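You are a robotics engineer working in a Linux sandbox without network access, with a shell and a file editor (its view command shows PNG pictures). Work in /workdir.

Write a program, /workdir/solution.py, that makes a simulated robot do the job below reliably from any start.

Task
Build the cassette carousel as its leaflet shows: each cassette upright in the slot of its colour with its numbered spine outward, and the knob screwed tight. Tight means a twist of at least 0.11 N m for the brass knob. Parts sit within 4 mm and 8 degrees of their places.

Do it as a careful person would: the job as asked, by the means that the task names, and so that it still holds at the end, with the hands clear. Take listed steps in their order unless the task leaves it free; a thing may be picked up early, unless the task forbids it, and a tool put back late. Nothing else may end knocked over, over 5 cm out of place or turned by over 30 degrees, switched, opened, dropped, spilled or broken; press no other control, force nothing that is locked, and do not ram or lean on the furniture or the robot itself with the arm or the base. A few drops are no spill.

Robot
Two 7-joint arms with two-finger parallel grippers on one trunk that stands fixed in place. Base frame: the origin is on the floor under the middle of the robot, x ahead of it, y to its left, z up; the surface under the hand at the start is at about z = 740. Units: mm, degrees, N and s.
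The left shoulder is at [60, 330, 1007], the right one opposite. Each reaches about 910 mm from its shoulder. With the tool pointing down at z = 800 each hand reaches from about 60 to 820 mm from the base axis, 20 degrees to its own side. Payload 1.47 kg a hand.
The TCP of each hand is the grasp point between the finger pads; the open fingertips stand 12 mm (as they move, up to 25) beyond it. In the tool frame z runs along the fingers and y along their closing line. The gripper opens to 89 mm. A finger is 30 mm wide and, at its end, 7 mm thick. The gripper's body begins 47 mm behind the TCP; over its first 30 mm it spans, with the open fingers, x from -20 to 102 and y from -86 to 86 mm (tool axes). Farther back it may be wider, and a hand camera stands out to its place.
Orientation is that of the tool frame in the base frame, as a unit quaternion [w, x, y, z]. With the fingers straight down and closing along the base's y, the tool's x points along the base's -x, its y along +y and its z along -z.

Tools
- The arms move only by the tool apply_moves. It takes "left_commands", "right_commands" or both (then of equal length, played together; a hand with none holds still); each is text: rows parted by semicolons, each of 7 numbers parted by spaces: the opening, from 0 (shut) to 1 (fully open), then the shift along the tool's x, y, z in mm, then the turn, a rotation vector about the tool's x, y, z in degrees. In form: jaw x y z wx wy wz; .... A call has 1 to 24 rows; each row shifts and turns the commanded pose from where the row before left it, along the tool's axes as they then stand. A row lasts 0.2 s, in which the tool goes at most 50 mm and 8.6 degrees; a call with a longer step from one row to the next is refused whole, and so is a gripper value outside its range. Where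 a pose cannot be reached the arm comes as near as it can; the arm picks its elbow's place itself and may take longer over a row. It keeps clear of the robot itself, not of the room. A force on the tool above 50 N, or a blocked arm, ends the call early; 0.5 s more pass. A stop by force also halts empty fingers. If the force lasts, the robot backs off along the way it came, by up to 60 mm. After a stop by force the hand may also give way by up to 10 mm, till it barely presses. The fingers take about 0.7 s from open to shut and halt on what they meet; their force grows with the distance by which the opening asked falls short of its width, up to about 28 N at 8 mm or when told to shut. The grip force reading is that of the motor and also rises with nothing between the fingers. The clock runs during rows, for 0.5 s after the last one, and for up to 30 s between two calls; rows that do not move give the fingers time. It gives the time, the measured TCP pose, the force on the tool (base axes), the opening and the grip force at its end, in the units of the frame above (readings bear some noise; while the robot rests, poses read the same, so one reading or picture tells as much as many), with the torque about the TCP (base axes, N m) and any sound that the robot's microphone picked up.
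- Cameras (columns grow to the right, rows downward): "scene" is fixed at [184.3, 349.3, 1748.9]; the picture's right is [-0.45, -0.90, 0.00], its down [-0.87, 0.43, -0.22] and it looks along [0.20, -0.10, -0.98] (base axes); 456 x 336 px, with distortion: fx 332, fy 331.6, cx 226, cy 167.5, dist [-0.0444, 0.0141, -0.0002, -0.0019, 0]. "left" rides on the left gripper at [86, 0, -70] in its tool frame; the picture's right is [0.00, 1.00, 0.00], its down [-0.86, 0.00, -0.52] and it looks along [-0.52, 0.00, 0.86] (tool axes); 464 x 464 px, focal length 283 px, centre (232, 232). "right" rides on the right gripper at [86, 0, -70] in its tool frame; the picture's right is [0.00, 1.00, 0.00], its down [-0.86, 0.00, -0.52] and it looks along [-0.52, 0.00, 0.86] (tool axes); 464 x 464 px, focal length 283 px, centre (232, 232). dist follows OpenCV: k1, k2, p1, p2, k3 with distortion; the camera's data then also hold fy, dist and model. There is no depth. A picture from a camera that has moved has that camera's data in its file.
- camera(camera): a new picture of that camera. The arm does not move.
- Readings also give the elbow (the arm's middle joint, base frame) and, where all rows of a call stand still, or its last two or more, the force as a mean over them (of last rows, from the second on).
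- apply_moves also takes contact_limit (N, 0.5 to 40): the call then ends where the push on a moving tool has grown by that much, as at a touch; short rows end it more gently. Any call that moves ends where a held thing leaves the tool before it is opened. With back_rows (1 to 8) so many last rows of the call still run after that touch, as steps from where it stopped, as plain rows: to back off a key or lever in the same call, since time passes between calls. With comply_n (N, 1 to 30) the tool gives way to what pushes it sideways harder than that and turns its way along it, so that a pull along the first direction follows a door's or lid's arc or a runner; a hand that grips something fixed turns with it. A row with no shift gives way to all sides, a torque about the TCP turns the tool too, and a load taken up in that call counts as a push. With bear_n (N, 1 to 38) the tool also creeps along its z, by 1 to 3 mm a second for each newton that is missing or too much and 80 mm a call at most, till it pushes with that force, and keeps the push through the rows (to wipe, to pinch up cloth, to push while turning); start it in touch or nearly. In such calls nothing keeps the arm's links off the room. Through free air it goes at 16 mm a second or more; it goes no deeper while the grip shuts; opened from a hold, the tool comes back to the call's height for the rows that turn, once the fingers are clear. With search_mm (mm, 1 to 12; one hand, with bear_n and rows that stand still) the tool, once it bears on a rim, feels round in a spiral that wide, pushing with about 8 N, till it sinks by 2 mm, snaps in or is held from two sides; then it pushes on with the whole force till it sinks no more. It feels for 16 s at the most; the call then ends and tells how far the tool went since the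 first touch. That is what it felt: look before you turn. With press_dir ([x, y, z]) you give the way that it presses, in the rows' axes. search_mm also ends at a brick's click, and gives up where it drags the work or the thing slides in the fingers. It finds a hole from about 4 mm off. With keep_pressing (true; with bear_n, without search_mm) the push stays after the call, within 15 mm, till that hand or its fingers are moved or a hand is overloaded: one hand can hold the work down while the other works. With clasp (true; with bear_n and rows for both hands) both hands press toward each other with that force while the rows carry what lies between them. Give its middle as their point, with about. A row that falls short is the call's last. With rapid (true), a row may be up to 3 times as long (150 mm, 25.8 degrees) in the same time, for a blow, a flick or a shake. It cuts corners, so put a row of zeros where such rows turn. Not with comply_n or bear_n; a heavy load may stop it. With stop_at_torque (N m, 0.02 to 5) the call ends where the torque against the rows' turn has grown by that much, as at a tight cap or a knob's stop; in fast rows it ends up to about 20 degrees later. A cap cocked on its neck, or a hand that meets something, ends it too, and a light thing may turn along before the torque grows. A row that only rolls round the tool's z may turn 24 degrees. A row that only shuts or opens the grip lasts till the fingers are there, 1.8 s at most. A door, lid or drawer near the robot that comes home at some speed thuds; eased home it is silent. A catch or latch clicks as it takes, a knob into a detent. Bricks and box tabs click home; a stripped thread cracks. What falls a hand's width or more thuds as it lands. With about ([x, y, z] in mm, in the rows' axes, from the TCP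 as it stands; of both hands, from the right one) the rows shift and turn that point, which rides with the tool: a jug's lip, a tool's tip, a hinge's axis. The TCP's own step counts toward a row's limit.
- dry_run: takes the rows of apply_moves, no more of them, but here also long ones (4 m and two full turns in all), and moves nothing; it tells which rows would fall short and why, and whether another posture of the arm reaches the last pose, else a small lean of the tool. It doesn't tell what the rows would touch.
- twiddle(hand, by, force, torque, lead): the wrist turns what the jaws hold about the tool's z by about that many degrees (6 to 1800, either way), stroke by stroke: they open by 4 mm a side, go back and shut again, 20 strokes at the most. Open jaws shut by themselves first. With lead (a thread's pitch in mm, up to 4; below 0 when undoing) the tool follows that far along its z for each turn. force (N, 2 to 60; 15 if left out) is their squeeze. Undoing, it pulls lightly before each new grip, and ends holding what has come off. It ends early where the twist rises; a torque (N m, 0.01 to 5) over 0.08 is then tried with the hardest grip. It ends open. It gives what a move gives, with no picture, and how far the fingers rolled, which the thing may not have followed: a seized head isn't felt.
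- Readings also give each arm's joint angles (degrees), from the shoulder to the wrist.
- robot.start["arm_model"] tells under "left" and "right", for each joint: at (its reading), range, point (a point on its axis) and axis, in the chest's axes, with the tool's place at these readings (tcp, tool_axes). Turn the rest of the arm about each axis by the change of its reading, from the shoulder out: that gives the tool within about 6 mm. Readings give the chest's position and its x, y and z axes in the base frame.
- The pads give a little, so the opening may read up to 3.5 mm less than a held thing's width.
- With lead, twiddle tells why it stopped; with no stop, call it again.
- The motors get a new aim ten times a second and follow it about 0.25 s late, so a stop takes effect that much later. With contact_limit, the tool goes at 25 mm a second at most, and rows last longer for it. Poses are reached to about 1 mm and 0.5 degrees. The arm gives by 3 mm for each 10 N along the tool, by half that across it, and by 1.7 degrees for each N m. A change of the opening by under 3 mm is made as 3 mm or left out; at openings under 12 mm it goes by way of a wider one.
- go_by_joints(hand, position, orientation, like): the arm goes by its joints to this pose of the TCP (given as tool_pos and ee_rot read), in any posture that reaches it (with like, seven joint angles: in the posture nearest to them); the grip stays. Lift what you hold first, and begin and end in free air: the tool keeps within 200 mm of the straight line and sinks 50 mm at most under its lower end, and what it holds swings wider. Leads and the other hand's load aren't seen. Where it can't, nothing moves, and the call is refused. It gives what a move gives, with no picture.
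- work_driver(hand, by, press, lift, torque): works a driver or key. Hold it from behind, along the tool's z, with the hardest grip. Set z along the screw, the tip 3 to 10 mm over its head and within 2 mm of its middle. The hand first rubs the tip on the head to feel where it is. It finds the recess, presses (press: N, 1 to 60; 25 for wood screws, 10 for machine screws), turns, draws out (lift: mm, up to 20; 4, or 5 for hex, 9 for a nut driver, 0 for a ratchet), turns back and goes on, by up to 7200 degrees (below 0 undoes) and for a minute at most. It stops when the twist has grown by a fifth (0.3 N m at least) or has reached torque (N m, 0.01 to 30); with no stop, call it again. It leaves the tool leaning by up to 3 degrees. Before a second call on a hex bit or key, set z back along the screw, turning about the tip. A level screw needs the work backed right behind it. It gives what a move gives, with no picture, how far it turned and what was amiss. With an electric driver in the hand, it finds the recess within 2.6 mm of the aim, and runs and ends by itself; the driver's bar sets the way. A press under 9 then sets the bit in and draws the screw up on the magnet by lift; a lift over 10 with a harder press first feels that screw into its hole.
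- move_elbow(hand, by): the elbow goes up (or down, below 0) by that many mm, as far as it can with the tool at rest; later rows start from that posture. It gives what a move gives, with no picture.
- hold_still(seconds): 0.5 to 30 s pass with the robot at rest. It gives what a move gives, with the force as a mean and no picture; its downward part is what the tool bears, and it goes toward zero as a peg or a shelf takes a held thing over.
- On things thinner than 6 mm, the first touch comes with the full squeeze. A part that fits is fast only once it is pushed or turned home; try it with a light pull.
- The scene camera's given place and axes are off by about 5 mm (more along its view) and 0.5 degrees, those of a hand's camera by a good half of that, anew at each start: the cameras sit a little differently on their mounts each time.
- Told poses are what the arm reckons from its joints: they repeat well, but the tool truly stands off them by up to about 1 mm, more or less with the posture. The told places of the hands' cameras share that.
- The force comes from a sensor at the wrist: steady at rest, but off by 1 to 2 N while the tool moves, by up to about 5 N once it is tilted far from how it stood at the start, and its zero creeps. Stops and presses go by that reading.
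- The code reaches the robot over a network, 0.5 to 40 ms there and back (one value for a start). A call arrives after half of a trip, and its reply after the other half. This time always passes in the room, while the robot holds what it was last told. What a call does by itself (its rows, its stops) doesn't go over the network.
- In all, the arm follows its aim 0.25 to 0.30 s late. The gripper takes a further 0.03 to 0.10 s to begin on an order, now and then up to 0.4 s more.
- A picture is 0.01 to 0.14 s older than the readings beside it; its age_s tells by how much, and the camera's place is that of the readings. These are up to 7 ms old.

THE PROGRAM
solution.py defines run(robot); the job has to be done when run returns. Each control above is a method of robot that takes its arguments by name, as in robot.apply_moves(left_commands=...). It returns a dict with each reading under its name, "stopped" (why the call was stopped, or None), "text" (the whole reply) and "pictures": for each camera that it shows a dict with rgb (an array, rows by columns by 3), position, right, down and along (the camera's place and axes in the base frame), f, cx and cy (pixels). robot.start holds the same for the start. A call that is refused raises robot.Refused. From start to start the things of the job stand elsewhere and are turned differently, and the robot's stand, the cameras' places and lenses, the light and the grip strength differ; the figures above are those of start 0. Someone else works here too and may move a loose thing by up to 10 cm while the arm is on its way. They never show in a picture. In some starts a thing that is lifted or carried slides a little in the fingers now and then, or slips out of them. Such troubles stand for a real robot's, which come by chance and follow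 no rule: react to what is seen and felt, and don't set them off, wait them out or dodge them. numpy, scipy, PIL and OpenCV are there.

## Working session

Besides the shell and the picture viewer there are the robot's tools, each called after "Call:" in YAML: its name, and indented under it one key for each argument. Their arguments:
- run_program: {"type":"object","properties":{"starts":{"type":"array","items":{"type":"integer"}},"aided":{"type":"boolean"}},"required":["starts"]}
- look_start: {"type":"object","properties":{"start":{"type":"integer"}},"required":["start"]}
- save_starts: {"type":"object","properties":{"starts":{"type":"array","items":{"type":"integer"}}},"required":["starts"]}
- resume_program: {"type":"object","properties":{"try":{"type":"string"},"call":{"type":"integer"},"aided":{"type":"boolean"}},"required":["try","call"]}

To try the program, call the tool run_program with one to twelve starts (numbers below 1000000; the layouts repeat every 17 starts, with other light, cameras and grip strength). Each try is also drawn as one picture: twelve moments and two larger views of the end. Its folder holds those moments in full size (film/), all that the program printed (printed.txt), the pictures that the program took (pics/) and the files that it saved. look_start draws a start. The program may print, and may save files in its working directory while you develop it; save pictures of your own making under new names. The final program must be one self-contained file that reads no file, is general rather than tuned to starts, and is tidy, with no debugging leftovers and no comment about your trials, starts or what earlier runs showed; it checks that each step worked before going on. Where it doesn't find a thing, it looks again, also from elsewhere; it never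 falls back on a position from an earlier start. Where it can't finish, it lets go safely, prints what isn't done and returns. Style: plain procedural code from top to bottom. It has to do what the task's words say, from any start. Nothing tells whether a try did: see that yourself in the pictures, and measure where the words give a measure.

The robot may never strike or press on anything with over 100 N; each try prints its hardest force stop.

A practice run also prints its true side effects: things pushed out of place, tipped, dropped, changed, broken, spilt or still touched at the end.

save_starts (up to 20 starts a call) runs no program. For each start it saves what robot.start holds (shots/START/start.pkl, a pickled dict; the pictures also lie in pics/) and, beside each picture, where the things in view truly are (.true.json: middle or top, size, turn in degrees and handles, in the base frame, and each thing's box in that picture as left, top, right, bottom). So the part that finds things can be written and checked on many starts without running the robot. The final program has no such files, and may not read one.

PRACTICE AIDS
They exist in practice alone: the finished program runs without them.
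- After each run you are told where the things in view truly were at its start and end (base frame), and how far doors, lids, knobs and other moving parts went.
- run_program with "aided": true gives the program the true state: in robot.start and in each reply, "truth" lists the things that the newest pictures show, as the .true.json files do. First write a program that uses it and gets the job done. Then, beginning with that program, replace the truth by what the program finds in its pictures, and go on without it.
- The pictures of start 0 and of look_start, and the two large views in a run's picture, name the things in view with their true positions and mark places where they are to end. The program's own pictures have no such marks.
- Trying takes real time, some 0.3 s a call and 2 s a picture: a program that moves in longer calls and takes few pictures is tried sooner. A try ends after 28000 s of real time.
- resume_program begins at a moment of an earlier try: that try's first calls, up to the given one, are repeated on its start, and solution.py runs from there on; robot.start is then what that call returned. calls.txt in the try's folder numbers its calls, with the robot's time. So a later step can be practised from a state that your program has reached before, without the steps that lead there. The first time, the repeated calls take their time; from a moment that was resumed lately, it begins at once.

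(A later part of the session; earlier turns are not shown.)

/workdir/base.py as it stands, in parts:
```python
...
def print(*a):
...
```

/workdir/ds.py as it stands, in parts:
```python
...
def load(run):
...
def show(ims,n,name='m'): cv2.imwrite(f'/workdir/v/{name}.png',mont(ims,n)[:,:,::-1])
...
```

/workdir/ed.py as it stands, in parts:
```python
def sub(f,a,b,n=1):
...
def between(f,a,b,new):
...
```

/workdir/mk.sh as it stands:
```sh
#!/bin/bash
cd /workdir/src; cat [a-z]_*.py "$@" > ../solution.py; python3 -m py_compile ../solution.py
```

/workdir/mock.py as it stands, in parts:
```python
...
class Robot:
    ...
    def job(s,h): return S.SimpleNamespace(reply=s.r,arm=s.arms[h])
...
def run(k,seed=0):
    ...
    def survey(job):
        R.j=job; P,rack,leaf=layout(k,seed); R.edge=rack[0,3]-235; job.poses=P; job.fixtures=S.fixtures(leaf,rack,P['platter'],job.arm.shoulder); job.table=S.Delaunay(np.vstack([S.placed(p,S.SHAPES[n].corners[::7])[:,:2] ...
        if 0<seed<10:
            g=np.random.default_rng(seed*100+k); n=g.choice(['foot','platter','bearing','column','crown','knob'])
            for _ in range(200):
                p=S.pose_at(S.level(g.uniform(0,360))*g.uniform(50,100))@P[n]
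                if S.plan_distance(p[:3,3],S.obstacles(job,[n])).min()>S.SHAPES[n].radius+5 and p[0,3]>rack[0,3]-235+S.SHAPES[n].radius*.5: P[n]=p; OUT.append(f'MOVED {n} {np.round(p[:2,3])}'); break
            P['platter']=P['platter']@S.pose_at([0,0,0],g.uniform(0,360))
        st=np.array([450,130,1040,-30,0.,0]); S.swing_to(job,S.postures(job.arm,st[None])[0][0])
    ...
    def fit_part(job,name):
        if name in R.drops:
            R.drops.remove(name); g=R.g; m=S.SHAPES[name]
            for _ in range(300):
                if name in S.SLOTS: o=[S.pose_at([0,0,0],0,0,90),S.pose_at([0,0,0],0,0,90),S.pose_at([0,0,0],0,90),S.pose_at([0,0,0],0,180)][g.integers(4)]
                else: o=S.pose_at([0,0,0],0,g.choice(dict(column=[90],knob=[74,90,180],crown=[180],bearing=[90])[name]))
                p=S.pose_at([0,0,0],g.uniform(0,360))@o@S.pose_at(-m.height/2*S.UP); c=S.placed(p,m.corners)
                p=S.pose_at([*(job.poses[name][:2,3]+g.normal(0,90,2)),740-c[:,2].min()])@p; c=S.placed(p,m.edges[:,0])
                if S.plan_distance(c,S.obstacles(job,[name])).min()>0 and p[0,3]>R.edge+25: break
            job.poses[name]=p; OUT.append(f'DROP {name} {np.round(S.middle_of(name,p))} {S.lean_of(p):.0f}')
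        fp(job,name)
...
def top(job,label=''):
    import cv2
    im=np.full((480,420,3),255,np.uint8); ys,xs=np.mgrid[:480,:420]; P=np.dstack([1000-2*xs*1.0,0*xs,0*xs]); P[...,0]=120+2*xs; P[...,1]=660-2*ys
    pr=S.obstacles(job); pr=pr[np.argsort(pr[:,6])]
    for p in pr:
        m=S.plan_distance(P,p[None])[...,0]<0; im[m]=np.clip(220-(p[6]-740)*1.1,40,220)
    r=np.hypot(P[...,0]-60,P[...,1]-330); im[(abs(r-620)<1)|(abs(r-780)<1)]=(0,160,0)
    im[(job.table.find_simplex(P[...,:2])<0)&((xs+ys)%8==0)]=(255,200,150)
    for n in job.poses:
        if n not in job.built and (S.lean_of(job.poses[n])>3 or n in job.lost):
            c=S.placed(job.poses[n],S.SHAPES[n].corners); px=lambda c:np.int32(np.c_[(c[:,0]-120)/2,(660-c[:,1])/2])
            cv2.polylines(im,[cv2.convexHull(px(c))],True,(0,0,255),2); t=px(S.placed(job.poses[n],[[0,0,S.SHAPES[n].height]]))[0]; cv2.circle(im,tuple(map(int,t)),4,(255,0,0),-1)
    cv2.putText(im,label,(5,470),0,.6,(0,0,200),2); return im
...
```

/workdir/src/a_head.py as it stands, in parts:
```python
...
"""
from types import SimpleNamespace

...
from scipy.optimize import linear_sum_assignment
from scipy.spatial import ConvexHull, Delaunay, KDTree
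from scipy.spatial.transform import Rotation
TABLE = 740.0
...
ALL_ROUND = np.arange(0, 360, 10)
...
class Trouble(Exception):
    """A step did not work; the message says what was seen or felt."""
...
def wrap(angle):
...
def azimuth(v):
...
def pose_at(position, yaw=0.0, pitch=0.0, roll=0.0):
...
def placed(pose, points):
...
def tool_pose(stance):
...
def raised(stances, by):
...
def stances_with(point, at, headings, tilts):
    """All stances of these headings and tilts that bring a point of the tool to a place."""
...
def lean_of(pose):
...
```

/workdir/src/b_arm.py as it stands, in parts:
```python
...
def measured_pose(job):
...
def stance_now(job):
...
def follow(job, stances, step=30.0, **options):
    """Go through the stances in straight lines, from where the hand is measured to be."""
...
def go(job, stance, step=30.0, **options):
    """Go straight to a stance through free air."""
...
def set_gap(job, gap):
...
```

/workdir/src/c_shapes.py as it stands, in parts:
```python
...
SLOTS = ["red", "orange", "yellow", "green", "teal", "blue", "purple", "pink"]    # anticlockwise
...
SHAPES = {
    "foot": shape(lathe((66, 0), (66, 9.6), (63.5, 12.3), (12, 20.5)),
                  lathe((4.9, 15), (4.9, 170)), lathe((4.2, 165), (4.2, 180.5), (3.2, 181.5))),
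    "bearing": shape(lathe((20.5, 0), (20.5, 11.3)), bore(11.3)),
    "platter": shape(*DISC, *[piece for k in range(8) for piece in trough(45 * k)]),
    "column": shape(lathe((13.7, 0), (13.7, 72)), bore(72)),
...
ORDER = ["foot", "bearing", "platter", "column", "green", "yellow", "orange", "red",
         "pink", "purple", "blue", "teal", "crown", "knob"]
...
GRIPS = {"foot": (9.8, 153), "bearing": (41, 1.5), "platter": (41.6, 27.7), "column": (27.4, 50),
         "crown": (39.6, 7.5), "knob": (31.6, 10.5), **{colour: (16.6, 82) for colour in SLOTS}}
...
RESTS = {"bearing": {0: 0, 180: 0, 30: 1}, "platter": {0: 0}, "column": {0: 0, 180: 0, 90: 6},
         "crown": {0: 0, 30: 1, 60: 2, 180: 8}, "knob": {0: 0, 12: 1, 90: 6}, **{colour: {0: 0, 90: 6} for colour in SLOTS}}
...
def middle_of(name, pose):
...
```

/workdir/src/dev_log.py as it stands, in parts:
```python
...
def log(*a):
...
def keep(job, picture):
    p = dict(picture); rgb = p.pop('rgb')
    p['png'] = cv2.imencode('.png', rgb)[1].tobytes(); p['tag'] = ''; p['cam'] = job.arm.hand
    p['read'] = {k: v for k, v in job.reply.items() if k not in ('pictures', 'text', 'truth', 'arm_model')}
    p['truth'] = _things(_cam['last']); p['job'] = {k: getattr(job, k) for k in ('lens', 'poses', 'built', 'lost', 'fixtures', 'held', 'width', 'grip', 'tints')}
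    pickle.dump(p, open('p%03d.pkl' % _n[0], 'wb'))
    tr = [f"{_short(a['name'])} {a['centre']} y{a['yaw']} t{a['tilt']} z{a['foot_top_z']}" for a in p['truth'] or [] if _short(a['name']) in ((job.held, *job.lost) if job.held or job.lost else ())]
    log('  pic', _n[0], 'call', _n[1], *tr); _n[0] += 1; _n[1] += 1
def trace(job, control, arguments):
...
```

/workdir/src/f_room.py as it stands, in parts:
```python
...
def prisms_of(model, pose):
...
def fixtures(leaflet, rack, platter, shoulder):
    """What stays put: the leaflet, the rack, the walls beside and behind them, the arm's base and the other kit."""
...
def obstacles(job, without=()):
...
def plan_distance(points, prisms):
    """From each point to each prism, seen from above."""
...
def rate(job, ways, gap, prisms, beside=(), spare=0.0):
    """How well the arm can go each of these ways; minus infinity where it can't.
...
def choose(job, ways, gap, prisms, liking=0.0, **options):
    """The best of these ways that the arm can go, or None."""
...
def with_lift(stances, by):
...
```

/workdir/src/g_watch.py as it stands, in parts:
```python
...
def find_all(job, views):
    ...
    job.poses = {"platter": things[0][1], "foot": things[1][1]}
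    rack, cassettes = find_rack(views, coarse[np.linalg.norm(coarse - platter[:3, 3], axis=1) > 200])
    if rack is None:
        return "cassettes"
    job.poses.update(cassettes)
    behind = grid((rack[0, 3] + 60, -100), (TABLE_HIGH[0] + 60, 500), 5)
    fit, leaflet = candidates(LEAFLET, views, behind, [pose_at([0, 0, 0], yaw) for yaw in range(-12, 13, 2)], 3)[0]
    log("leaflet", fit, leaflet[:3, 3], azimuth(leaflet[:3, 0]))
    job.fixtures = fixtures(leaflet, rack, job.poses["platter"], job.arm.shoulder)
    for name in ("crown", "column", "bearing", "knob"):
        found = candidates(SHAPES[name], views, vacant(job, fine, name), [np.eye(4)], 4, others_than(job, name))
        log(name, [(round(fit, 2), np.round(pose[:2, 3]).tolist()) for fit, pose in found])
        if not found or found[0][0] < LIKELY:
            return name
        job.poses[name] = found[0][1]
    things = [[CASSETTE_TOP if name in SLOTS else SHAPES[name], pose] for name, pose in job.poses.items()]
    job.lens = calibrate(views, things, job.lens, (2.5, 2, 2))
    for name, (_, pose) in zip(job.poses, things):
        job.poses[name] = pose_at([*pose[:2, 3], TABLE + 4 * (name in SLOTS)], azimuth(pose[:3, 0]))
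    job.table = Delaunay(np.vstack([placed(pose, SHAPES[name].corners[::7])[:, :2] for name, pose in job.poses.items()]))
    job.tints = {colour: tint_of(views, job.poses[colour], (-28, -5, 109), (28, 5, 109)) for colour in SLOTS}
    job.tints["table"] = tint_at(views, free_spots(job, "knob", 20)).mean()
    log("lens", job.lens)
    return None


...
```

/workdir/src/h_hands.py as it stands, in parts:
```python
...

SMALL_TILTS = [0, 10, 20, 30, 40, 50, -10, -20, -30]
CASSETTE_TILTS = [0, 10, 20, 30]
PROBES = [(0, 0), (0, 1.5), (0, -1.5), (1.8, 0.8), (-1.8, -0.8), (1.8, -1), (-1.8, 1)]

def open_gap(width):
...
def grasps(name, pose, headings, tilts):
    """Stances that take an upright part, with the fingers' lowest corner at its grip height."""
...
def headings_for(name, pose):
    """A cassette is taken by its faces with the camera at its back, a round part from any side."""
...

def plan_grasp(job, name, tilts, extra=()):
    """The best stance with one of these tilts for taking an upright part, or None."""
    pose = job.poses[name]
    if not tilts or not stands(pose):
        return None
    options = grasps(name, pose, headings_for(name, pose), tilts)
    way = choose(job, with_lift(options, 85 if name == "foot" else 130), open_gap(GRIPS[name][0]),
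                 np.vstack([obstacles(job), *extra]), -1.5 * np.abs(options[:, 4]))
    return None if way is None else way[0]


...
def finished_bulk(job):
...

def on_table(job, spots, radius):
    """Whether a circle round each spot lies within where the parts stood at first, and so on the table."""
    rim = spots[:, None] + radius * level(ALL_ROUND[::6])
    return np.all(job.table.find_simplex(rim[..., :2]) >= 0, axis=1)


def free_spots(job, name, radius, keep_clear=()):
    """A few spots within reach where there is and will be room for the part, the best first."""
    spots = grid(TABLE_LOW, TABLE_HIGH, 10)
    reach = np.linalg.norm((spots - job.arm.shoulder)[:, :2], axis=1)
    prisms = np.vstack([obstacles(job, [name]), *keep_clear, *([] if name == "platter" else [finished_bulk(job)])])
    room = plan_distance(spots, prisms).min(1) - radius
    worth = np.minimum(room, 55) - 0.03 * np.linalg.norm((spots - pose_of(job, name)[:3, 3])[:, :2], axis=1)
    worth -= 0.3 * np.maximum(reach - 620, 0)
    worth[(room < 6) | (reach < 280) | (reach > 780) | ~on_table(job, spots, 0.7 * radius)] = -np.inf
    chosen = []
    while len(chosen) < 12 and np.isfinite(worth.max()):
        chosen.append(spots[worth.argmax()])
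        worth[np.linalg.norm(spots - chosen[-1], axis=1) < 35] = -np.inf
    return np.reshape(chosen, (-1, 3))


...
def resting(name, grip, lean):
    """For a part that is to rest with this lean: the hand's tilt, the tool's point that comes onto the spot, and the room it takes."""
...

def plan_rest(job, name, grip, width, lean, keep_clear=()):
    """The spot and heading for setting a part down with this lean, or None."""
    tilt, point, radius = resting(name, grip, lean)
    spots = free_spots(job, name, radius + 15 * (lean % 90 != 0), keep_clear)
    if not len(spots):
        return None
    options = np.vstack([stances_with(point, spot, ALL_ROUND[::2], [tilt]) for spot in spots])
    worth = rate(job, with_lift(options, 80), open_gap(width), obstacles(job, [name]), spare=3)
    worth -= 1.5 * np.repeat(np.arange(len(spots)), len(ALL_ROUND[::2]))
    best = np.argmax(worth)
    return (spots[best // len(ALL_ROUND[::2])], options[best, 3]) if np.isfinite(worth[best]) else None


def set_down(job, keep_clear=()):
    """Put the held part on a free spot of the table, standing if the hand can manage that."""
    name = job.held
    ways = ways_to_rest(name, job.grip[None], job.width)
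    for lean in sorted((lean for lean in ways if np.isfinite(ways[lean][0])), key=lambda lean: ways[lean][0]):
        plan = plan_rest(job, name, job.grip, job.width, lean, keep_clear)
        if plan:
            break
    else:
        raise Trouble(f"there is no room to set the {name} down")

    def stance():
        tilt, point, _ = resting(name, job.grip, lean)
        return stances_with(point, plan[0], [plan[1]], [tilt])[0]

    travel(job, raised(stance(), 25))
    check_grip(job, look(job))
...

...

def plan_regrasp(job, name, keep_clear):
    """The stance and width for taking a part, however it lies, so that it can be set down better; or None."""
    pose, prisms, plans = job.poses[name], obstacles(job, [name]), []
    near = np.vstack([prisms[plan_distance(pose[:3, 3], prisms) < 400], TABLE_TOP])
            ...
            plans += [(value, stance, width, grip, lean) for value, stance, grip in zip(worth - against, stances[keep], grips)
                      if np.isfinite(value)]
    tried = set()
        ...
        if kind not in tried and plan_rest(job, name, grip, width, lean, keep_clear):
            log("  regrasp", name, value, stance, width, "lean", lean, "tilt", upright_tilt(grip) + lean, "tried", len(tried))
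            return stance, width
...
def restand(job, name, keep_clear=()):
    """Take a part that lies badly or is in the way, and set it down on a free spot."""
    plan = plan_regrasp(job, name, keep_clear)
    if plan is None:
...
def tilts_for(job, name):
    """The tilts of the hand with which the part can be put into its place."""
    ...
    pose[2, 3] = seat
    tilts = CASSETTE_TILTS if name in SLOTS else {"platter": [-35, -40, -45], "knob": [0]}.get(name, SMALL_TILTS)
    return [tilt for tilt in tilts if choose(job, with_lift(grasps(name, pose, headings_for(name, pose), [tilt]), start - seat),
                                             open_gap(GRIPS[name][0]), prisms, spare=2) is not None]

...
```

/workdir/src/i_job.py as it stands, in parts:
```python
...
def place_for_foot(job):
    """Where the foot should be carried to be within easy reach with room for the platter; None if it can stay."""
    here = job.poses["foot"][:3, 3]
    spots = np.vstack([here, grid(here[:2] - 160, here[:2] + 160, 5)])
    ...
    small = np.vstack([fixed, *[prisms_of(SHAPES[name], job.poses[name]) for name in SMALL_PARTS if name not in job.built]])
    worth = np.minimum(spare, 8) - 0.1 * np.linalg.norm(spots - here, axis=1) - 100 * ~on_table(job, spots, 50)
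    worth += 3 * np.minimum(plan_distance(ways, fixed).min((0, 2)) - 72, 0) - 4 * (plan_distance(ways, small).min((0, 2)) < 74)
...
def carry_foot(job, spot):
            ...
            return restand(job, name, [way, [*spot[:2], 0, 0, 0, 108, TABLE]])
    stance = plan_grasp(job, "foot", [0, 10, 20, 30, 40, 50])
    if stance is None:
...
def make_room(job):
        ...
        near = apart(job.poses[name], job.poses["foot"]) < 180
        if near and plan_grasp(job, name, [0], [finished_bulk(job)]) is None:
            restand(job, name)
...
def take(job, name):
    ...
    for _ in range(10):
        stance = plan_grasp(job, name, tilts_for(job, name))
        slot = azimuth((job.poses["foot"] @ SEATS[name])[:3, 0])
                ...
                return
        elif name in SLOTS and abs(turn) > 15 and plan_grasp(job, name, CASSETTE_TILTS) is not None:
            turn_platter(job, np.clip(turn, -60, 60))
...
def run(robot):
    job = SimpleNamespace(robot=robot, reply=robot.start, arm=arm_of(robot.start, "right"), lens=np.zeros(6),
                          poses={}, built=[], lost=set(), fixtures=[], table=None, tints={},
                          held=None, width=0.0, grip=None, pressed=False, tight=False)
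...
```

```bash
cd /workdir && cat ed.py && cp -r src src_v2 && python3 - <<'E'
from ed import *
sub('a_head.py',"from scipy.spatial import ConvexHull, Delaunay, KDTree","from scipy.spatial import ConvexHull, KDTree")
sub('g_watch.py',"""    job.table = Delaunay(np.vstack([placed(pose, SHAPES[name].corners[::7])[:, :2] for name, pose in job.poses.items()]))
""","")
sub('g_watch.py',"""    job.fixtures = fixtures(leaflet, rack, job.poses["platter"], job.arm.shoulder)
""","""    job.fixtures, job.table_edge = fixtures(leaflet, rack, job.poses["platter"], job.arm.shoulder), rack[0, 3] - 234
""")
sub('i_job.py',"table=None","table_edge=0.0")
sub('i_job.py',"100 * ~on_table(job, spots, 50)","100 * (spots[:, 0] < job.table_edge + 70)")
between('h_hands.py','SMALL_TILTS =','PROBES =','''TILTS = {"platter": [-35, -40, -45], "knob": [0], **dict.fromkeys(SLOTS, [0, 10, 20, 30]),
         **dict.fromkeys(("foot", "bearing", "column", "crown"), [0, 10, 20, 30, 40, 50, -10, -20, -30])}
''')
sub('h_hands.py','''def plan_grasp(job, name, tilts, extra=()):
    """The best stance with one of these tilts for taking an upright part, or None."""
    pose = job.poses[name]
    if not tilts''','''def plan_grasp(job, name, pose, tilts, extra=()):
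    """The best stance with one of these tilts for taking a part that stands in this pose, or None."""
    if not tilts''')
sub('h_hands.py',"np.vstack([obstacles(job), *extra]), -1.5","np.vstack([obstacles(job, [name]), *prisms_of(SHAPES[name], pose), *extra]), -1.5")
between('h_hands.py','def on_table(','def free_spots','')
sub('h_hands.py',"~on_table(job, spots, 0.7 * radius)","(spots[:, 0] < job.table_edge + radius + 10)")
between('h_hands.py','def plan_rest(','def set_down','''def leads_on(job, name, pose, cost, keep_clear):
    """Whether a part that is let go in this pose can be taken for its seat, or else for a better rest."""
    if cost > 2:
        return plan_regrasp(job, name, pose, keep_clear, cost) is not None
    standing = pose_at([*middle_of(name, pose)[:2], TABLE], azimuth(pose[:3, 0]))
    return plan_grasp(job, name, standing, TILTS[name][:3], [finished_bulk(job)] * (name in ("crown", "knob"))) is not None


def plan_rest(job, name, grip, width, lean, keep_clear=(), anyhow=False):
    """The spot and heading for setting a part down with this lean, or None."""
    tilt, point, radius = resting(name, grip, lean)
    spots = free_spots(job, name, radius + 15 * (lean % 90 != 0), keep_clear)
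    if not len(spots):
        return None
    options = np.vstack([stances_with(point, spot, ALL_ROUND[::2], [tilt]) for spot in spots])
    ranks = np.repeat(np.arange(len(spots)), len(ALL_ROUND[::2]))
    worth = rate(job, with_lift(options, 110), open_gap(width), obstacles(job, [name]), spare=3) - 1.5 * ranks
    for _ in range(8):
        best = np.argmax(worth)
        if not np.isfinite(worth[best]):
            break
        if anyhow or leads_on(job, name, tool_pose(options[best]) @ grip, RESTS[name][abs(lean)], keep_clear):
            return spots[ranks[best]], options[best, 3]
        alike = np.linalg.norm(spots[ranks] - spots[ranks[best]], axis=1) < 100
        worth[alike & (np.abs(wrap(options[:, 3] - options[best, 3])) < 30)] = -np.inf
    return None


''')
sub('h_hands.py','''    for lean in sorted((lean for lean in ways if np.isfinite(ways[lean][0])), key=lambda lean: ways[lean][0]):
        plan = plan_rest(job, name, job.grip, job.width, lean, keep_clear)
''','''    leans = sorted((lean for lean in ways if np.isfinite(ways[lean][0])), key=lambda lean: ways[lean][0])
    for anyhow, lean in product((False, True), leans):
        plan = plan_rest(job, name, job.grip, job.width, lean, keep_clear, anyhow)
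''')
sub('a_head.py',"from types import","from itertools import product\nfrom types import")
sub('h_hands.py','''def plan_regrasp(job, name, keep_clear):
    """The stance and width for taking a part, however it lies, so that it can be set down better; or None."""
    pose, prisms, plans = job.poses[name], obstacles(job, [name]), []''','''def plan_regrasp(job, name, pose, keep_clear, cost=np.inf):
    """The stance and width for taking a part, however it lies, and bringing it to a rest of less than this cost; or None."""
    prisms, plans = obstacles(job, [name]), []''')
sub('h_hands.py',"                      if np.isfinite(value)]","                      if np.isfinite(value) and RESTS[name][abs(lean)] < cost]")
sub('h_hands.py',"plan = plan_regrasp(job, name, keep_clear)","plan = plan_regrasp(job, name, job.poses[name], keep_clear)")
sub('h_hands.py','''            log("  regrasp", name, value''','''            log("  regrasp" if cost == np.inf else "    then", name, value''')
sub('h_hands.py','''    tilts = CASSETTE_TILTS if name in SLOTS else {"platter": [-35, -40, -45], "knob": [0]}.get(name, SMALL_TILTS)
    return [tilt for tilt in tilts if choose(job, with_lift(grasps(name, pose, headings_for(name, pose), [tilt]), start - seat),
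                                             open_gap(GRIPS[name][0]), prisms, spare=2) is not None]''','''    return [tilt for tilt in TILTS[name] if choose(job, with_lift(grasps(name, pose, headings_for(name, pose), [tilt]), start - seat),
                                                   open_gap(GRIPS[name][0]), prisms, spare=2) is not None]''')
sub('i_job.py','plan_grasp(job, "foot", [0, 10, 20, 30, 40, 50])','plan_grasp(job, "foot", here_pose, TILTS["foot"])'.replace('here_pose','job.poses["foot"]'))
sub('i_job.py','plan_grasp(job, name, [0], [finished_bulk(job)])','plan_grasp(job, name, job.poses[name], [0], [finished_bulk(job)])')
sub('i_job.py','plan_grasp(job, name, tilts_for(job, name))','plan_grasp(job, name, job.poses[name], tilts_for(job, name))')
sub('i_job.py','plan_grasp(job, name, CASSETTE_TILTS)','plan_grasp(job, name, job.poses[name], TILTS[name])')
s=open('mock.py').read()
s=s.replace("job.table=S.Delaunay(np.vstack([S.placed(p,S.SHAPES[n].corners[::7])[:,:2] for n,p in P.items()]))","job.table_edge=rack[0,3]-234")
s=s.replace("(job.table.find_simplex(P[...,:2])<0)&","(P[...,0]<job.table_edge)&")
s=s.replace("if S.plan_distance(c,S.obstacles(job,[name])).min()>0 and","if S.plan_distance(c,S.obstacles(job,[name])).min()>0 and (seed<20 or S.plan_regrasp(job,name,p,())) and")
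open('mock.py','w').write(s)
E
./mk.sh dev_log.py; export OMP_NUM_THREADS=1 OPENBLAS_NUM_THREADS=1; (timeout 560 python3 mock.py 20 0 1 2 3 4 5 6 7 8 > v/ma.txt 2>&1 & timeout 560 python3 mock.py 21 9 10 11 12 13 14 15 16 > v/mb.txt 2>&1; wait); cut -c1-330 v/ma.txt v/mb.txt
```

```text
def sub(f,a,b,n=1):
    s=open('/workdir/src/'+f).read(); assert s.count(a)>=1,(f,a); assert n==0 or s.count(a)==n,(f,a,s.count(a)); open('/workdir/src/'+f,'w').write(s.replace(a,b))
def between(f,a,b,new):
    s=open('/workdir/src/'+f).read(); i=s.index(a); j=s.index(b,i) if b else len(s); open('/workdir/src/'+f,'w').write(s[:i]+new+s[j:])
0 20 calls 771 32s least 18.9 via 1 [] DONE [] turns ['-60'] re kno:-20>-20.0/0 ora:-50>40.0/-90 ora:-20>70.0/0 ora:-20>70.0/0 tea:-20>70.0/-90 tea:-20>70.0/-90 tea:-40>50.0/0 kno:-30>44.0/0 kno:-30>44.0/0
1 20 calls 880 56s least 18.5 via 3 [] DONE [] turns ['-60', '-60', '60', '60', '60'] re col:30>30.0/0 cro:0>0.0/0 col:-30>-300.0/-180 col:-30>-300.0/-180 col:50>-40.0/-180 col:-20>-290.0/-180 col:50>-40.0/-180 col:-30>60.0/0 col:-30>-300.0/-180 col:-30>-300.
2 20 calls 794 48s least 17.4 via 4 [] DONE [] turns ['-60'] re bea:-20>40.0/-30 bea:-30>-300.0/-180 bea:-30>-300.0/-180 pin:0>90.0/0 pin:0>90.0/0 blu:80>-10.0/90 blu:80>-10.0/90 blu:0>90.0/0 kno:30>30.0/0
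3 20 calls 801 34s least 19.8 via 1 [] DONE [] turns ['60', '60', '60', '60'] re bea:0>60.0/-30 bea:0>60.0/-30 yel:60>-30.0/90 yel:60>-30.0/90 yel:50>-40.0/0 blu:-40>50.0/-90 blu:-40>50.0/-90 blu:-30>60.0/0
4 20 calls 886 39s least 12.3 via 7 [] DONE [] turns ['-60'] re cro:0>0.0/0 col:50>-40.0/-180 col:50>-40.0/-180 blu:-20>-20.0/90 blu:-20>-20.0/90 blu:-10>80.0/0 tea:-40>50.0/-90 tea:-40>50.0/-90 tea:-30>60.0/0 kno:40>40.0/0
5 20 calls 796 43s least 16.0 via 0 [] DONE [] turns ['-60', '-60'] re yel:40>-50.0/90 yel:40>-50.0/90 yel:-30>60.0/0 blu:20>20.0/-90 blu:20>20.0/-90 blu:-10>80.0/0 kno:-30>60.0/-90 kno:-30>60.0/-90 kno:60>-30.0/0 kno:60>-30.0/0
6 20 calls 726 27s least 3.7 via 0 [] DONE [] turns ['-60', '-60', '60', '60', '60'] re ora:50>-40.0/0 ora:50>-40.0/0 pur:-30>60.0/0 pur:-30>60.0/0 kno:-30>60.0/-90 kno:-30>44.0/0 kno:-30>44.0/0
7 20 calls 751 21s least 19.9 via 0 [] DONE [] turns ['-60', '-60'] re yel:-10>80.0/0 yel:-10>80.0/0 pur:-20>-20.0/90 pur:-20>-20.0/90 pur:-30>60.0/0 kno:-30>60.0/0 kno:-30>60.0/0
9 21 calls 807 37s least 18.8 via 0 [] DONE [] turns ['-60', '-60', '60', '60', '60'] re kno:0>0.0/0 col:-10>80.0/0 col:-30>-300.0/-180 col:50>-40.0/-180 col:-30>-300.0/-180 col:50>-40.0/0 col:50>-40.0/0 yel:50>-40.0/90 yel:50>-40.0/90 yel:50>-40.0/0 ora:0.00
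10 21 calls 740 24s least 15.6 via 2 [] DONE [] turns ['-60'] re bea:-30>30.0/-30 bea:-30>30.0/-30 gre:-30>60.0/-90 gre:-30>60.0/-90 gre:-30>60.0/0 blu:-30>60.0/0 blu:-30>60.0/0
11 21 calls 889 46s least 17.4 via 2 [] DONE [] turns ['-60', '60', '60', '60'] re pur:-10>80.0/0 pur:-40>50.0/-90 pur:-40>50.0/-90 pur:-20>70.0/0 blu:30>30.0/90 blu:30>30.0/90 blu:-30>60.0/0 kno:-30>60.0/0 kno:-30>60.0/-90 kno:60>-30.0/0 kno:60>-30.0/9
```

```bash
cd /workdir && sed -i "s/'width', 'grip', 'tints')/'width', 'grip', 'tints', 'table_edge')/" src/dev_log.py && cat > src/dev_drop.py <<'E'

DROPS = set(SLOTS)
_put_in, _restand, _search = put_in, restand, search
_g = []
def put_in(job):
    name = job.held
    if not _g: _g.append(np.random.default_rng(int(abs(job.robot.start['left_tool_pos'][0]) * 10)))
    g = _g[0]
    if name in DROPS:
        DROPS.discard(name)
        now = stance_now(job); h = g.uniform(40, 190)
        go(job, raised(now, h))
        follow(job, [raised(now, h) + [*g.normal(0, 1.5, 2), 0, *g.normal(0, 1.5, 3)]])
        job.held = None; job.poses[name] = measured_pose(job) @ job.grip; job.lost.add(name)
        set_gap(job, open_gap(job.width))
        log('DROP', name, 'from', job.poses[name][:3, 3])
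        raise Trouble('released')
    _put_in(job)
def _skip(job, name, why):
    log('NOTE skip', name, why, middle_of(name, job.poses[name]), lean_of(job.poses[name]))
    pickle.dump({k: v for k, v in vars(job).items() if k not in ('robot', 'reply')} | {'reply': {k: v for k, v in job.reply.items() if k not in ('pictures', 'truth')}}, open(f'skip_{name}.pkl', 'wb'))
    if name in ORDER: ORDER.remove(name)
def restand(job, name, keep_clear=()):
    try: _restand(job, name, keep_clear)
    except Trouble as t:
        if "get at" in str(t) and name in SLOTS: _skip(job, name, t)
        raise
_miss = {}
def search(job, name, spots):
    try: _search(job, name, spots)
    except Trouble as t:
        _miss[name] = _miss.get(name, 0) + 1
        if name in SLOTS and _miss[name] > 1: _skip(job, name, t); job.lost.discard(name); del job.poses[name]
        raise
_not_done = not_done
def not_done(job):
    return [s for s in _not_done(job) if s != "tightening the knob" or "knob" in ORDER]
E
./mk.sh dev_log.py dev_drop.py && python3 -c "import solution"; cat > st.sh <<'E'
#!/bin/bash
for d in /workdir/runs/$1_start*; do echo "--- $(basename $d) $(tail -1 $d/trace.txt | cut -d' ' -f1-3)"; grep -E "TROUBLE|DROP|STOPPED|seek|Traceback|Error|DONE|NOTE" $d/log.txt | grep -v released | cut -c1-200; grep -E "^  grip" $d/log.txt | awk '$4>1.25*$3+0.05 || $4<0.55' ; grep -E "relocate" $d/log.txt | awk '$3<0.65'; done
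E
```

```text
(no output)
```

Call:
run_program:
  starts: [3,9]
  aided: true

```text
start 3: the program ran to its end; ended at 1202 s after 916 calls; force stops 0; side effects: none; picture: runs/028_start3/film.png
truly, at the start (base frame, mm): carousel foot middle [648.0, 90.0, 831.0], turned -90.0 degrees; brass bearing middle [685.0, 205.0, 745.0], turned 2.0 degrees; carousel platter middle [510.0, -147.0, 763.0], turned 98.0 degrees; red cassette case middle [652.0, 348.0, 798.0], turned -90.0 degrees; orange cassette case middle [548.0, 302.0, 798.0], turned -90.0 degrees; yellow cassette case middle [652.0, 256.0, 798.0], turned -90.0 degrees; green cassette case middle [548.0, 394.0, 798.0], turned -90.0 degrees; teal cassette case middle [548.0, 256.0, 798.0], turned -90.0 degrees; blue cassette case middle [652.0, 302.0, 798.0], turned -90.0 degrees; purple cassette case middle [548.0, 348.0, 798.0], turned -90.0 degrees; pink cassette case middle [652.0, 394.0, 798.0], turned -90.0 degrees; carousel column middle [464.0, 193.0, 776.0], turned 4.0 degrees; carousel crown middle [485.0, 60.0, 750.0], turned -114.0 degrees; brass knob middle [452.0, 418.0, 755.0], turned 141.0 degrees; lantern post middle [455.0, -317.0, 828.0], turned -90.0 degrees
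truly, at the end (base frame, mm): carousel foot middle [625.0, 68.0, 831.0], turned -75.0 degrees; carousel platter middle [625.0, 68.0, 794.0], turned 153.0 degrees; orange cassette case middle [616.0, 233.0, 764.0], turned 63.0 degrees; teal cassette case middle [535.0, 256.0, 798.0], turned -88.0 degrees; carousel column middle [625.0, 67.0, 853.0], turned -8.0 degrees; carousel crown middle [430.0, 61.0, 750.0], turned -114.0 degrees; brass knob middle [452.0, 418.0, 755.0], turned 141.0 degrees; lantern post middle [455.0, -421.0, 828.0], turned 0.0 degrees; lantern post middle [455.0, -369.0, 828.0], turned 90.0 degrees; lantern post middle [455.0, -473.0, 828.0], turned -90.0 degrees; lantern post middle [455.0, -317.0, 828.0], turned -90.0 degrees; paper panel middle [573.0, -350.0, 811.0], turned -90.0 degrees; paper panel middle [617.0, -350.0, 811.0], turned -90.0 degrees; paper panel middle [653.0, -350.0, 811.0], turned -90.0 degrees; paper panel middle [693.0, -350.0, 811.0], turned -90.0 degrees; brass post cap middle [425.0, -575.0, 753.0], turned 90.0 degrees
At green: released.
At green: the hand can't get at the green.
At yellow: released.
At yellow: the yellow can't be found.
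At yellow: the yellow can't be found.
At orange: released.
At orange: the hand met something on its way.
At orange: the hand met something on its way.
At orange: the hand met something on its way.
At orange: the fingers didn't close on the orange as they should.
At orange: the hand met something on its way.
Not done: orange, red, pink, purple, blue, teal, crown, knob, tightening the knob.

start 9: the program ran to its end; ended at 1188 s after 917 calls; force stops 0; side effects: carousel tape pink is still touched; picture: runs/028_start9/film.png
truly, at the start (base frame, mm): carousel foot middle [645.0, 75.0, 831.0], turned -86.0 degrees; brass bearing middle [424.0, 325.0, 745.0], turned -15.0 degrees; carousel platter middle [625.0, -158.0, 763.0], turned -80.0 degrees; red cassette case middle [652.0, 348.0, 798.0], turned -90.0 degrees; orange cassette case middle [548.0, 302.0, 798.0], turned -90.0 degrees; yellow cassette case middle [652.0, 256.0, 798.0], turned -90.0 degrees; green cassette case middle [548.0, 394.0, 798.0], turned -90.0 degrees; teal cassette case middle [548.0, 256.0, 798.0], turned -90.0 degrees; blue cassette case middle [652.0, 302.0, 798.0], turned -90.0 degrees; purple cassette case middle [548.0, 348.0, 798.0], turned -90.0 degrees; pink cassette case middle [652.0, 394.0, 798.0], turned -90.0 degrees; carousel column middle [444.0, 92.0, 776.0], turned 30.0 degrees; carousel crown middle [434.0, -94.0, 750.0], turned -91.0 degrees; brass knob middle [512.0, 35.0, 755.0], turned -123.0 degrees; lantern post middle [455.0, -317.0, 828.0], turned -90.0 degrees; paper panel middle [573.0, -350.0, 811.0], turned -90.0 degrees
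truly, at the end (base frame, mm): carousel foot middle [645.0, 75.0, 831.0], turned -86.0 degrees; carousel platter middle [645.0, 75.0, 794.0], turned -133.0 degrees; red cassette case middle [597.0, 121.0, 831.0], turned -133.0 degrees; orange cassette case middle [580.0, 74.0, 831.0], turned 90.0 degrees; yellow cassette case middle [767.0, 298.0, 748.0], turned 93.0 degrees; green cassette case middle [647.0, 10.0, 831.0], turned -179.0 degrees; teal cassette case middle [548.0, 256.0, 798.0], turned -90.0 degrees; blue cassette case middle [652.0, 302.0, 798.0], turned -90.0 degrees; purple cassette case middle [548.0, 348.0, 798.0], turned -90.0 degrees; pink cassette case middle [665.0, 487.0, 793.0], turned 128.0 degrees; carousel column middle [645.0, 75.0, 853.0], turned -74.0 degrees; carousel crown middle [434.0, -94.0, 750.0], turned -91.0 degrees; brass knob middle [480.0, 10.0, 755.0], turned -123.0 degrees; lantern post middle [455.0, -421.0, 828.0], turned 0.0 degrees; lantern post middle [455.0, -369.0, 828.0], turned 90.0 degrees; lantern post middle [455.0, -473.0, 828.0], turned -90.0 degrees
At green: released.
At yellow: released.
At yellow: the hand can't get at the yellow.
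At orange: released.
At orange: the orange can't be found.
At red: released.
At pink: released.
At pink: there is no free way for the hand.
At pink: there is no free way for the hand.
At pink: there is no free way for the hand.
At pink: there is no free way for the hand.
At pink: there is no free way for the hand.
Stopped: there is no free way for the hand.
Not done: pink, purple, blue, teal, crown, knob, tightening the knob.
```

```bash
cd /workdir; for s in 3 9; do echo "=== $s"; grep -E "^==|DROP|TROUBLE|examined|regrasp|NOTE|rest |stock .* 0\.[0-5]|picked" runs/028_start$s/log.txt | sed -n '/== green/,$p' | cut -c1-170; done
```

```text
=== 3
== green 323.6
  picked green [549.4 393.7 851.3 359.1   0.    0. ] gap 16.8
DROP green from [547.6 391.4 930.3]
TROUBLE released
  stock orange 0.92 0.2
  stock teal 1.07 0.29
  stock purple 0.89 0.37
  stock pink 1.13 0.28
  stock yellow 0.87 0.08
  stock knob 0.96 0.12
  examined green 1.06 [545.  488.4 747.5] lean 90.7 x [-0.99  0.17 -0.01]
== green 393.
NOTE skip green the hand can't get at the green [545.  488.4 747.5] 90.7
TROUBLE the hand can't get at the green
  stock orange 0.92 0.1
  stock teal 1.07 0.2
  stock purple 0.91 0.35
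  stock pink 1.12 0.14
  stock yellow 0.88 0.27
  stock knob 0.94 0.26
== yellow 421.5
  picked yellow [653.1 255.5 851.3  -0.    0.    0. ] gap 16.8
DROP yellow from [658.3 250.  909.7]
TROUBLE released
  stock orange 0.91 0.05
  stock teal 1.03 0.15
  stock purple 0.92 0.35
  stock pink 1.13 0.13
  stock knob 0.93 0.35
  examined yellow 0. [ 261.6 -196.1  798.9] lean 134.4 x [-0.36  0.75 -0.56]
  examined yellow 0.18 [875.1 -83.2 810.5] lean 69.9 x [-0.25  0.25  0.94]
  examined yellow 0. [ 276.9 -224.4  794.2] lean 133.9 x [-0.38  0.8  -0.47]
  examined yellow 0. [291.3 -32.9 801.5] lean 14.7 x [-0.72  0.65 -0.25]
TROUBLE the yellow can't be found
  stock orange 0.93 0.21
  stock teal 1.05 0.15
  stock purple 0.9 0.22
  stock pink 1.15 0.32
  stock knob 0.96 0.45
  examined yellow 0. [ 254.1 -178.9  798.4] lean 129.2 x [-0.36  0.76 -0.53]
  examined yellow 0.2 [875.5 -83.1 810.2] lean 69.4 x [-0.26  0.25  0.93]
  examined yellow 0. [ 281.8 -206.1  801.1] lean 136.1 x [-0.33  0.85 -0.42]
  examined yellow 0.16 [ 172.9 -203.   840.4] lean 76.6 x [ 0.7  -0.13  0.7 ]
NOTE skip yellow the yellow can't be found [656.5 251.4 964.2] 2.45
TROUBLE the yellow can't be found
  stock orange 0.91 0.21
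  stock teal 1.06 0.27
  stock purple 0.92 0.05
  stock pink 1.15 0.4
  stock knob 0.97 0.15
== orange 683.6
  picked orange [549.4 302.2 851.3 359.5   0.    0. ] gap 16.8
DROP orange from [554.1 303.7 829.1]
TROUBLE released
  stock purple 0.97 0.24
  stock blue 0.3 4.2
  stock pink 1.09 0.17
  stock knob 0.93 0.18
  examined orange 0.28 [593.9 154.2 797.6] lean 134.9 x [ 0.77 -0.55  0.32]
  examined orange 0. [423.9 415.5 799.2] lean 164.2 x [ 0.95 -0.21  0.25]
  examined orange 1.22 [643.2 247.4 774.6] lean 82.6 x [-0.68 -0.72  0.14]
  examined blue 0.29 [650.8 281.3 794.6] lean 56.1 x [-0.6  -0.02  0.8 ]
  examined blue 1.12 [679.1 301.2 797.6] lean 0. x [-1.    0.01  0.  ]
  examined teal 0.29 [584.6 262.4 802. ] lean 43.2 x [ 0.74 -0.06  0.67]
  examined teal 1.07 [545.1 257.6 798. ] lean 0. x [-1.  0.  0.]
== orange 910.1
  picked foot [636.8  89.6 918.2  49.9   0.    0. ] gap 10.
TROUBLE the hand met something on its way
  stock orange 0.65 0.54
  stock purple 0.9 0.39
  stock pink 1.09 0.31
  stock knob 0.95 0.53
== orange 957.1
  picked foot [636.   86.3 918.2 309.9   0.    0. ] gap 10.
TROUBLE the hand met something on its way
  stock purple 0.92 0.14
  stock pink 1.1 0.33
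  stock knob 0.93 0.37
== orange 1016.9
  picked foot [635.3  85.3 918.2 310.2   0.    0. ] gap 10.
TROUBLE the hand met something on its way
  stock purple 0.94 0.08
  stock pink 1.12 0.2
  stock knob 0.95 0.1
== orange 1063.3
  regrasp orange -2.59 [677.3 217.4 788.4 -43.7   0.    8. ] 69 lean 0 tilt 82.5 tried 0
  picked orange [682.1 216.2 788.4 -42.3   0.    8. ] gap 0.
TROUBLE the fingers didn't close on the orange as they should
  stock orange 0.05 0.84
  stock purple 0.93 0.15
  stock pink 1.11 0.13
  stock knob 0.96 0.33
  examined orange 0.31 [584.4  90.5 800. ] lean 98. x [-0.15  0.02  0.99]
  examined orange 1.28 [617.6 232.2 764. ] lean 101.5 x [-0.96 -0.22 -0.17]
  examined teal 1.09 [537.4 257.  798.4] lean 0. x [-1.   -0.02 -0.  ]
== orange 1173.3
  picked foot [627.7  66.9 918.2  59.7   0.    0. ] gap 10.
TROUBLE the hand met something on its way
=== 9
== green 318.9
  picked green [548.3 393.8 851.3  -0.4   0.    0. ] gap 16.8
DROP green from [546.8 395.7 823.8]
TROUBLE released
  stock crown 1.07 0.23
  stock red 0.95 0.36
  stock purple 0.98 0.03
  stock pink 1.01 0.11
  stock yellow 0.88 0.42
  stock orange 0.94 0.23
  stock knob 0.88 0.55
  stock teal 1.09 0.46
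  stock blue 0.75 0.48
  examined green 1.19 [427.7 350.8 748.4] lean 89.9 x [0.32 0.95 0.01]
== green 415.1
  regrasp green -3.2 [389.6 363.6 765.3 161.3   0.    0.4] 69 lean 0 tilt 89.9 tried 0
  picked green [389.3 364.1 765.3 161.2   0.    0.4] gap 69.2
  rest green 0 [437.3  99.3 834.9  40.   90.    0. ]
  examined green 1.2 [450.2 108.7 794.5] lean 0. x [-0.65  0.76  0.  ]
  picked green [449.9 108.6 847.3 310.3   0.    0. ] gap 16.8
== yellow 504.
  picked yellow [652.2 256.4 851.3   0.2   0.    0. ] gap 16.8
DROP yellow from [652.4 252.8 823. ]
TROUBLE released
  stock crown 1.08 0.1
  stock red 0.92 0.23
  stock purple 1.02 0.57
  stock pink 1. 0.54
  stock orange 1. 0.41
  stock knob 0.86 0.42
  stock blue 0.74 0.43
  examined yellow 0. [585.9  31.9 795.5] lean 139.4 x [-0.94 -0.01  0.34]
  examined yellow 1.34 [766.3 300.7 748.1] lean 90.2 x [-0.6  0.8  0. ]
== yellow 591.9
NOTE skip yellow the hand can't get at the yellow [766.3 300.7 748.1] 90.2
TROUBLE the hand can't get at the yellow
  stock crown 1.09 0.26
  stock red 0.92 0.29
  stock purple 1.01 0.38
  stock pink 1.02 0.21
  stock yellow 1.13 0.43
  stock orange 0.99 0.42
  stock knob 0.84 0.59
  stock teal 1.11 0.41
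  stock blue 0.73 0.38
== orange 618.8
  picked orange [548.6 301.7 851.3   0.8   0.    0. ] gap 16.8
DROP orange from [547.1 303.5 827.4]
TROUBLE released
  stock crown 1.11 0.35
  stock red 0.95 0.42
  stock purple 1.06 0.49
  stock pink 0.98 0.08
  stock yellow 1.13 0.4
  stock knob 0.9 0.57
  stock teal 1.06 0.36
  stock blue 0.72 0.35
  examined orange 1.11 [434.3 279.1 773.7] lean 90.4 x [ 0.   -0.01  1.  ]
== orange 675.3
  regrasp orange 27. [424.1 272.9 791.2  30.6  50.   -0.7] 16.6 lean 0 tilt -40.4 tried 0
  picked orange [424.2 272.8 791.2  30.1  50.   -0.7] gap 16.8
  rest orange 0 [423.1 217.4 806.4  80.  -40.8  -0. ]
  examined orange 0. [421.4 200.4 794.5] lean 0. x [0.17 0.99 0.  ]
TROUBLE the orange can't be found
  stock crown 1.11 0.2
  stock red 0.93 0.31
  stock purple 1.07 0.4
  stock pink 0.98 0.14
  stock yellow 1.13 0.38
  stock knob 0.86 0.53
  stock teal 1.06 0.26
  stock blue 0.76 0.49
== orange 752.8
  picked orange [420.8 201.  847.1 259.8   0.    0. ] gap 16.8
== red 788.4
  picked red [652.  347.7 851.3  -0.9   0.    0. ] gap 16.8
DROP red from [657.3 343.9 916.8]
TROUBLE released
  stock crown 1.04 0.33
  stock purple 1.04 0.58
  stock pink 0.92 0.13
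  stock knob 0.86 0.31
  stock teal 1.08 0.43
  stock blue 0.81 0.47
  examined red 1.17 [760.9 379.6 756. ] lean 90.1 x [ 0.49 -0.83  0.26]
== red 854.9
  regrasp red -77.7 [781.3 397.2 774.4  30.3  10.   15.2] 69 lean -90 tilt 10.1 tried 0
  picked red [781.2 397.2 774.4  30.5  10.   15.2] gap 69.2
  rest red -90 [445.5 114.3 767.4 260.   10.    0. ]
  examined red 1.14 [450.5 138.8 747.3] lean 89.1 x [-0.99  0.17 -0.  ]
  regrasp red 10.1 [445.5 110.4 766.1  80.1  50.    0.2] 69 lean 0 tilt -39.1 tried 0
  picked red [445.6 110.3 766.1  80.1  50.    0.2] gap 69.2
  rest red 0 [420.4 196.6 824.  120.  -39.4  -0. ]
  examined red 1.12 [430.  180.1 794.5] lean 0. x [-0.87 -0.5  -0.  ]
  picked red [430.4 180.1 847.3  29.2   0.    0. ] gap 16.8
== pink 1000.3
  picked pink [652.1 394.2 851.3  -0.3   0.    0. ] gap 16.8
DROP pink from [653.  389.4 864.9]
TROUBLE released
  stock crown 1.06 0.3
  stock purple 1.03 0.42
  stock knob 0.88 0.36
  stock teal 1.07 0.33
  examined pink 0.47 [666.5 539.5 748.3] lean 91.4 x [ 1.   -0.01  0.02]
  examined pink 0.03 [633.  524.7 811.3] lean 100.7 x [0.31 0.06 0.95]
  examined pink 1.12 [666.2 486.4 747.4] lean 90.5 x [-1.    0.01 -0.01]
== pink 1159.5
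  regrasp pink -54.4 [665.8 471.  764.5 269.2 -20.   -0.4] 69 lean 90 tilt -20.5 tried 0
  picked pink [665.4 471.3 764.5 269.3 -20.   -0.4] gap 68.8
TROUBLE there is no free way for the hand
TROUBLE there is no free way for the hand
TROUBLE there is no free way for the hand
TROUBLE there is no free way for the hand
TROUBLE there is no free way for the hand
```

```bash
cd /workdir && grep -E "pic.*yellow" runs/028_start3/log.txt | tail -8 | cut -c1-150; sed -n '/DROP yellow/,/examined yellow/p' runs/028_start3/log.txt | cut -c1-140 | head -24; python3 - <<'E'
from ds import *
P=load('runs/028_start3')
k=[i for i,p in enumerate(P) if 'yellow' in p['job']['lost']][0]; print(k)
show([p['rgb'] for p in P[k:k+6]],3)
E
```

```text
  pic 70 call 456 yellow [792.0, 266.0, 774.0] y-70.0 t90 z[740.0, 809.0]
  pic 71 call 461 yellow [792.0, 266.0, 774.0] y-70.0 t90 z[740.0, 809.0]
  pic 72 call 467 yellow [792.0, 266.0, 774.0] y-70.0 t90 z[740.0, 809.0]
  pic 73 call 473 yellow [792.0, 266.0, 774.0] y-70.0 t90 z[740.0, 809.0]
  pic 74 call 479 yellow [792.0, 266.0, 774.0] y-70.0 t90 z[740.0, 809.0]
  pic 75 call 486 yellow [792.0, 266.0, 774.0] y-70.0 t90 z[740.0, 809.0]
  pic 76 call 492 yellow [792.0, 266.0, 774.0] y-70.0 t90 z[740.0, 809.0]
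  pic 77 call 498 yellow [792.0, 266.0, 774.0] y-70.0 t90 z[740.0, 809.0]
DROP yellow from [658.3 250.  909.7]
TROUBLE released
  travel [ 654.3  253.  1017.5    0.1    2.1    1.3] to [ 449.5  148.3 1080.   -25.     0.     0. ] up 1017.5 via 0 cost 0. least 73.9
  pic 42 call 329 yellow [792.0, 266.0, 774.0] y-70.0 t90 z[740.0, 809.0]
  pic 43 call 332 yellow [792.0, 266.0, 774.0] y-70.0 t90 z[740.0, 809.0]
  pic 44 call 335 yellow [792.0, 266.0, 774.0] y-70.0 t90 z[740.0, 809.0]
  pic 45 call 338 yellow [792.0, 266.0, 774.0] y-70.0 t90 z[740.0, 809.0]
  pic 46 call 341 yellow [792.0, 266.0, 774.0] y-70.0 t90 z[740.0, 809.0]
  pic 47 call 344 yellow [792.0, 266.0, 774.0] y-70.0 t90 z[740.0, 809.0]
  stock foot 0.91 [636.4  89.7 740. ]
  stock orange 0.91 0.05
  stock teal 1.03 0.15
  stock green 0.61 2.02
  stock red 1.02 0.88
  stock purple 0.92 0.35
  stock blue 0.74 0.99
  stock pink 1.13 0.13
  stock crown 1.1 1.05
  stock knob 0.93 0.35
  travel [ 389.8  122.9 1037.6  -60.8   20.1    0.2] to [ 244.7 -150.   915.4  180.     0.     0. ] up 1037.6 via 0 cost 0. least 66.
  pic 48 call 349 yellow [792.0, 266.0, 774.0] y-70.0 t90 z[740.0, 809.0]
  travel [ 245.6 -148.9  915.2  180.3   -0.1   -0. ] to [ 324.7 -196.2  915.4  300.     0.     0. ] up 915.2 via 0 cost 0. least 46.3
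  pic 49 call 354 yellow [792.0, 266.0, 774.0] y-70.0 t90 z[740.0, 809.0]
  travel [ 324.3 -196.7  915.4  -60.4    0.2    0.3] to [ 324.7 -103.8  915.4   60.     0.     0. ] up 915.4 via 0 cost 0. least 46.6
42
```

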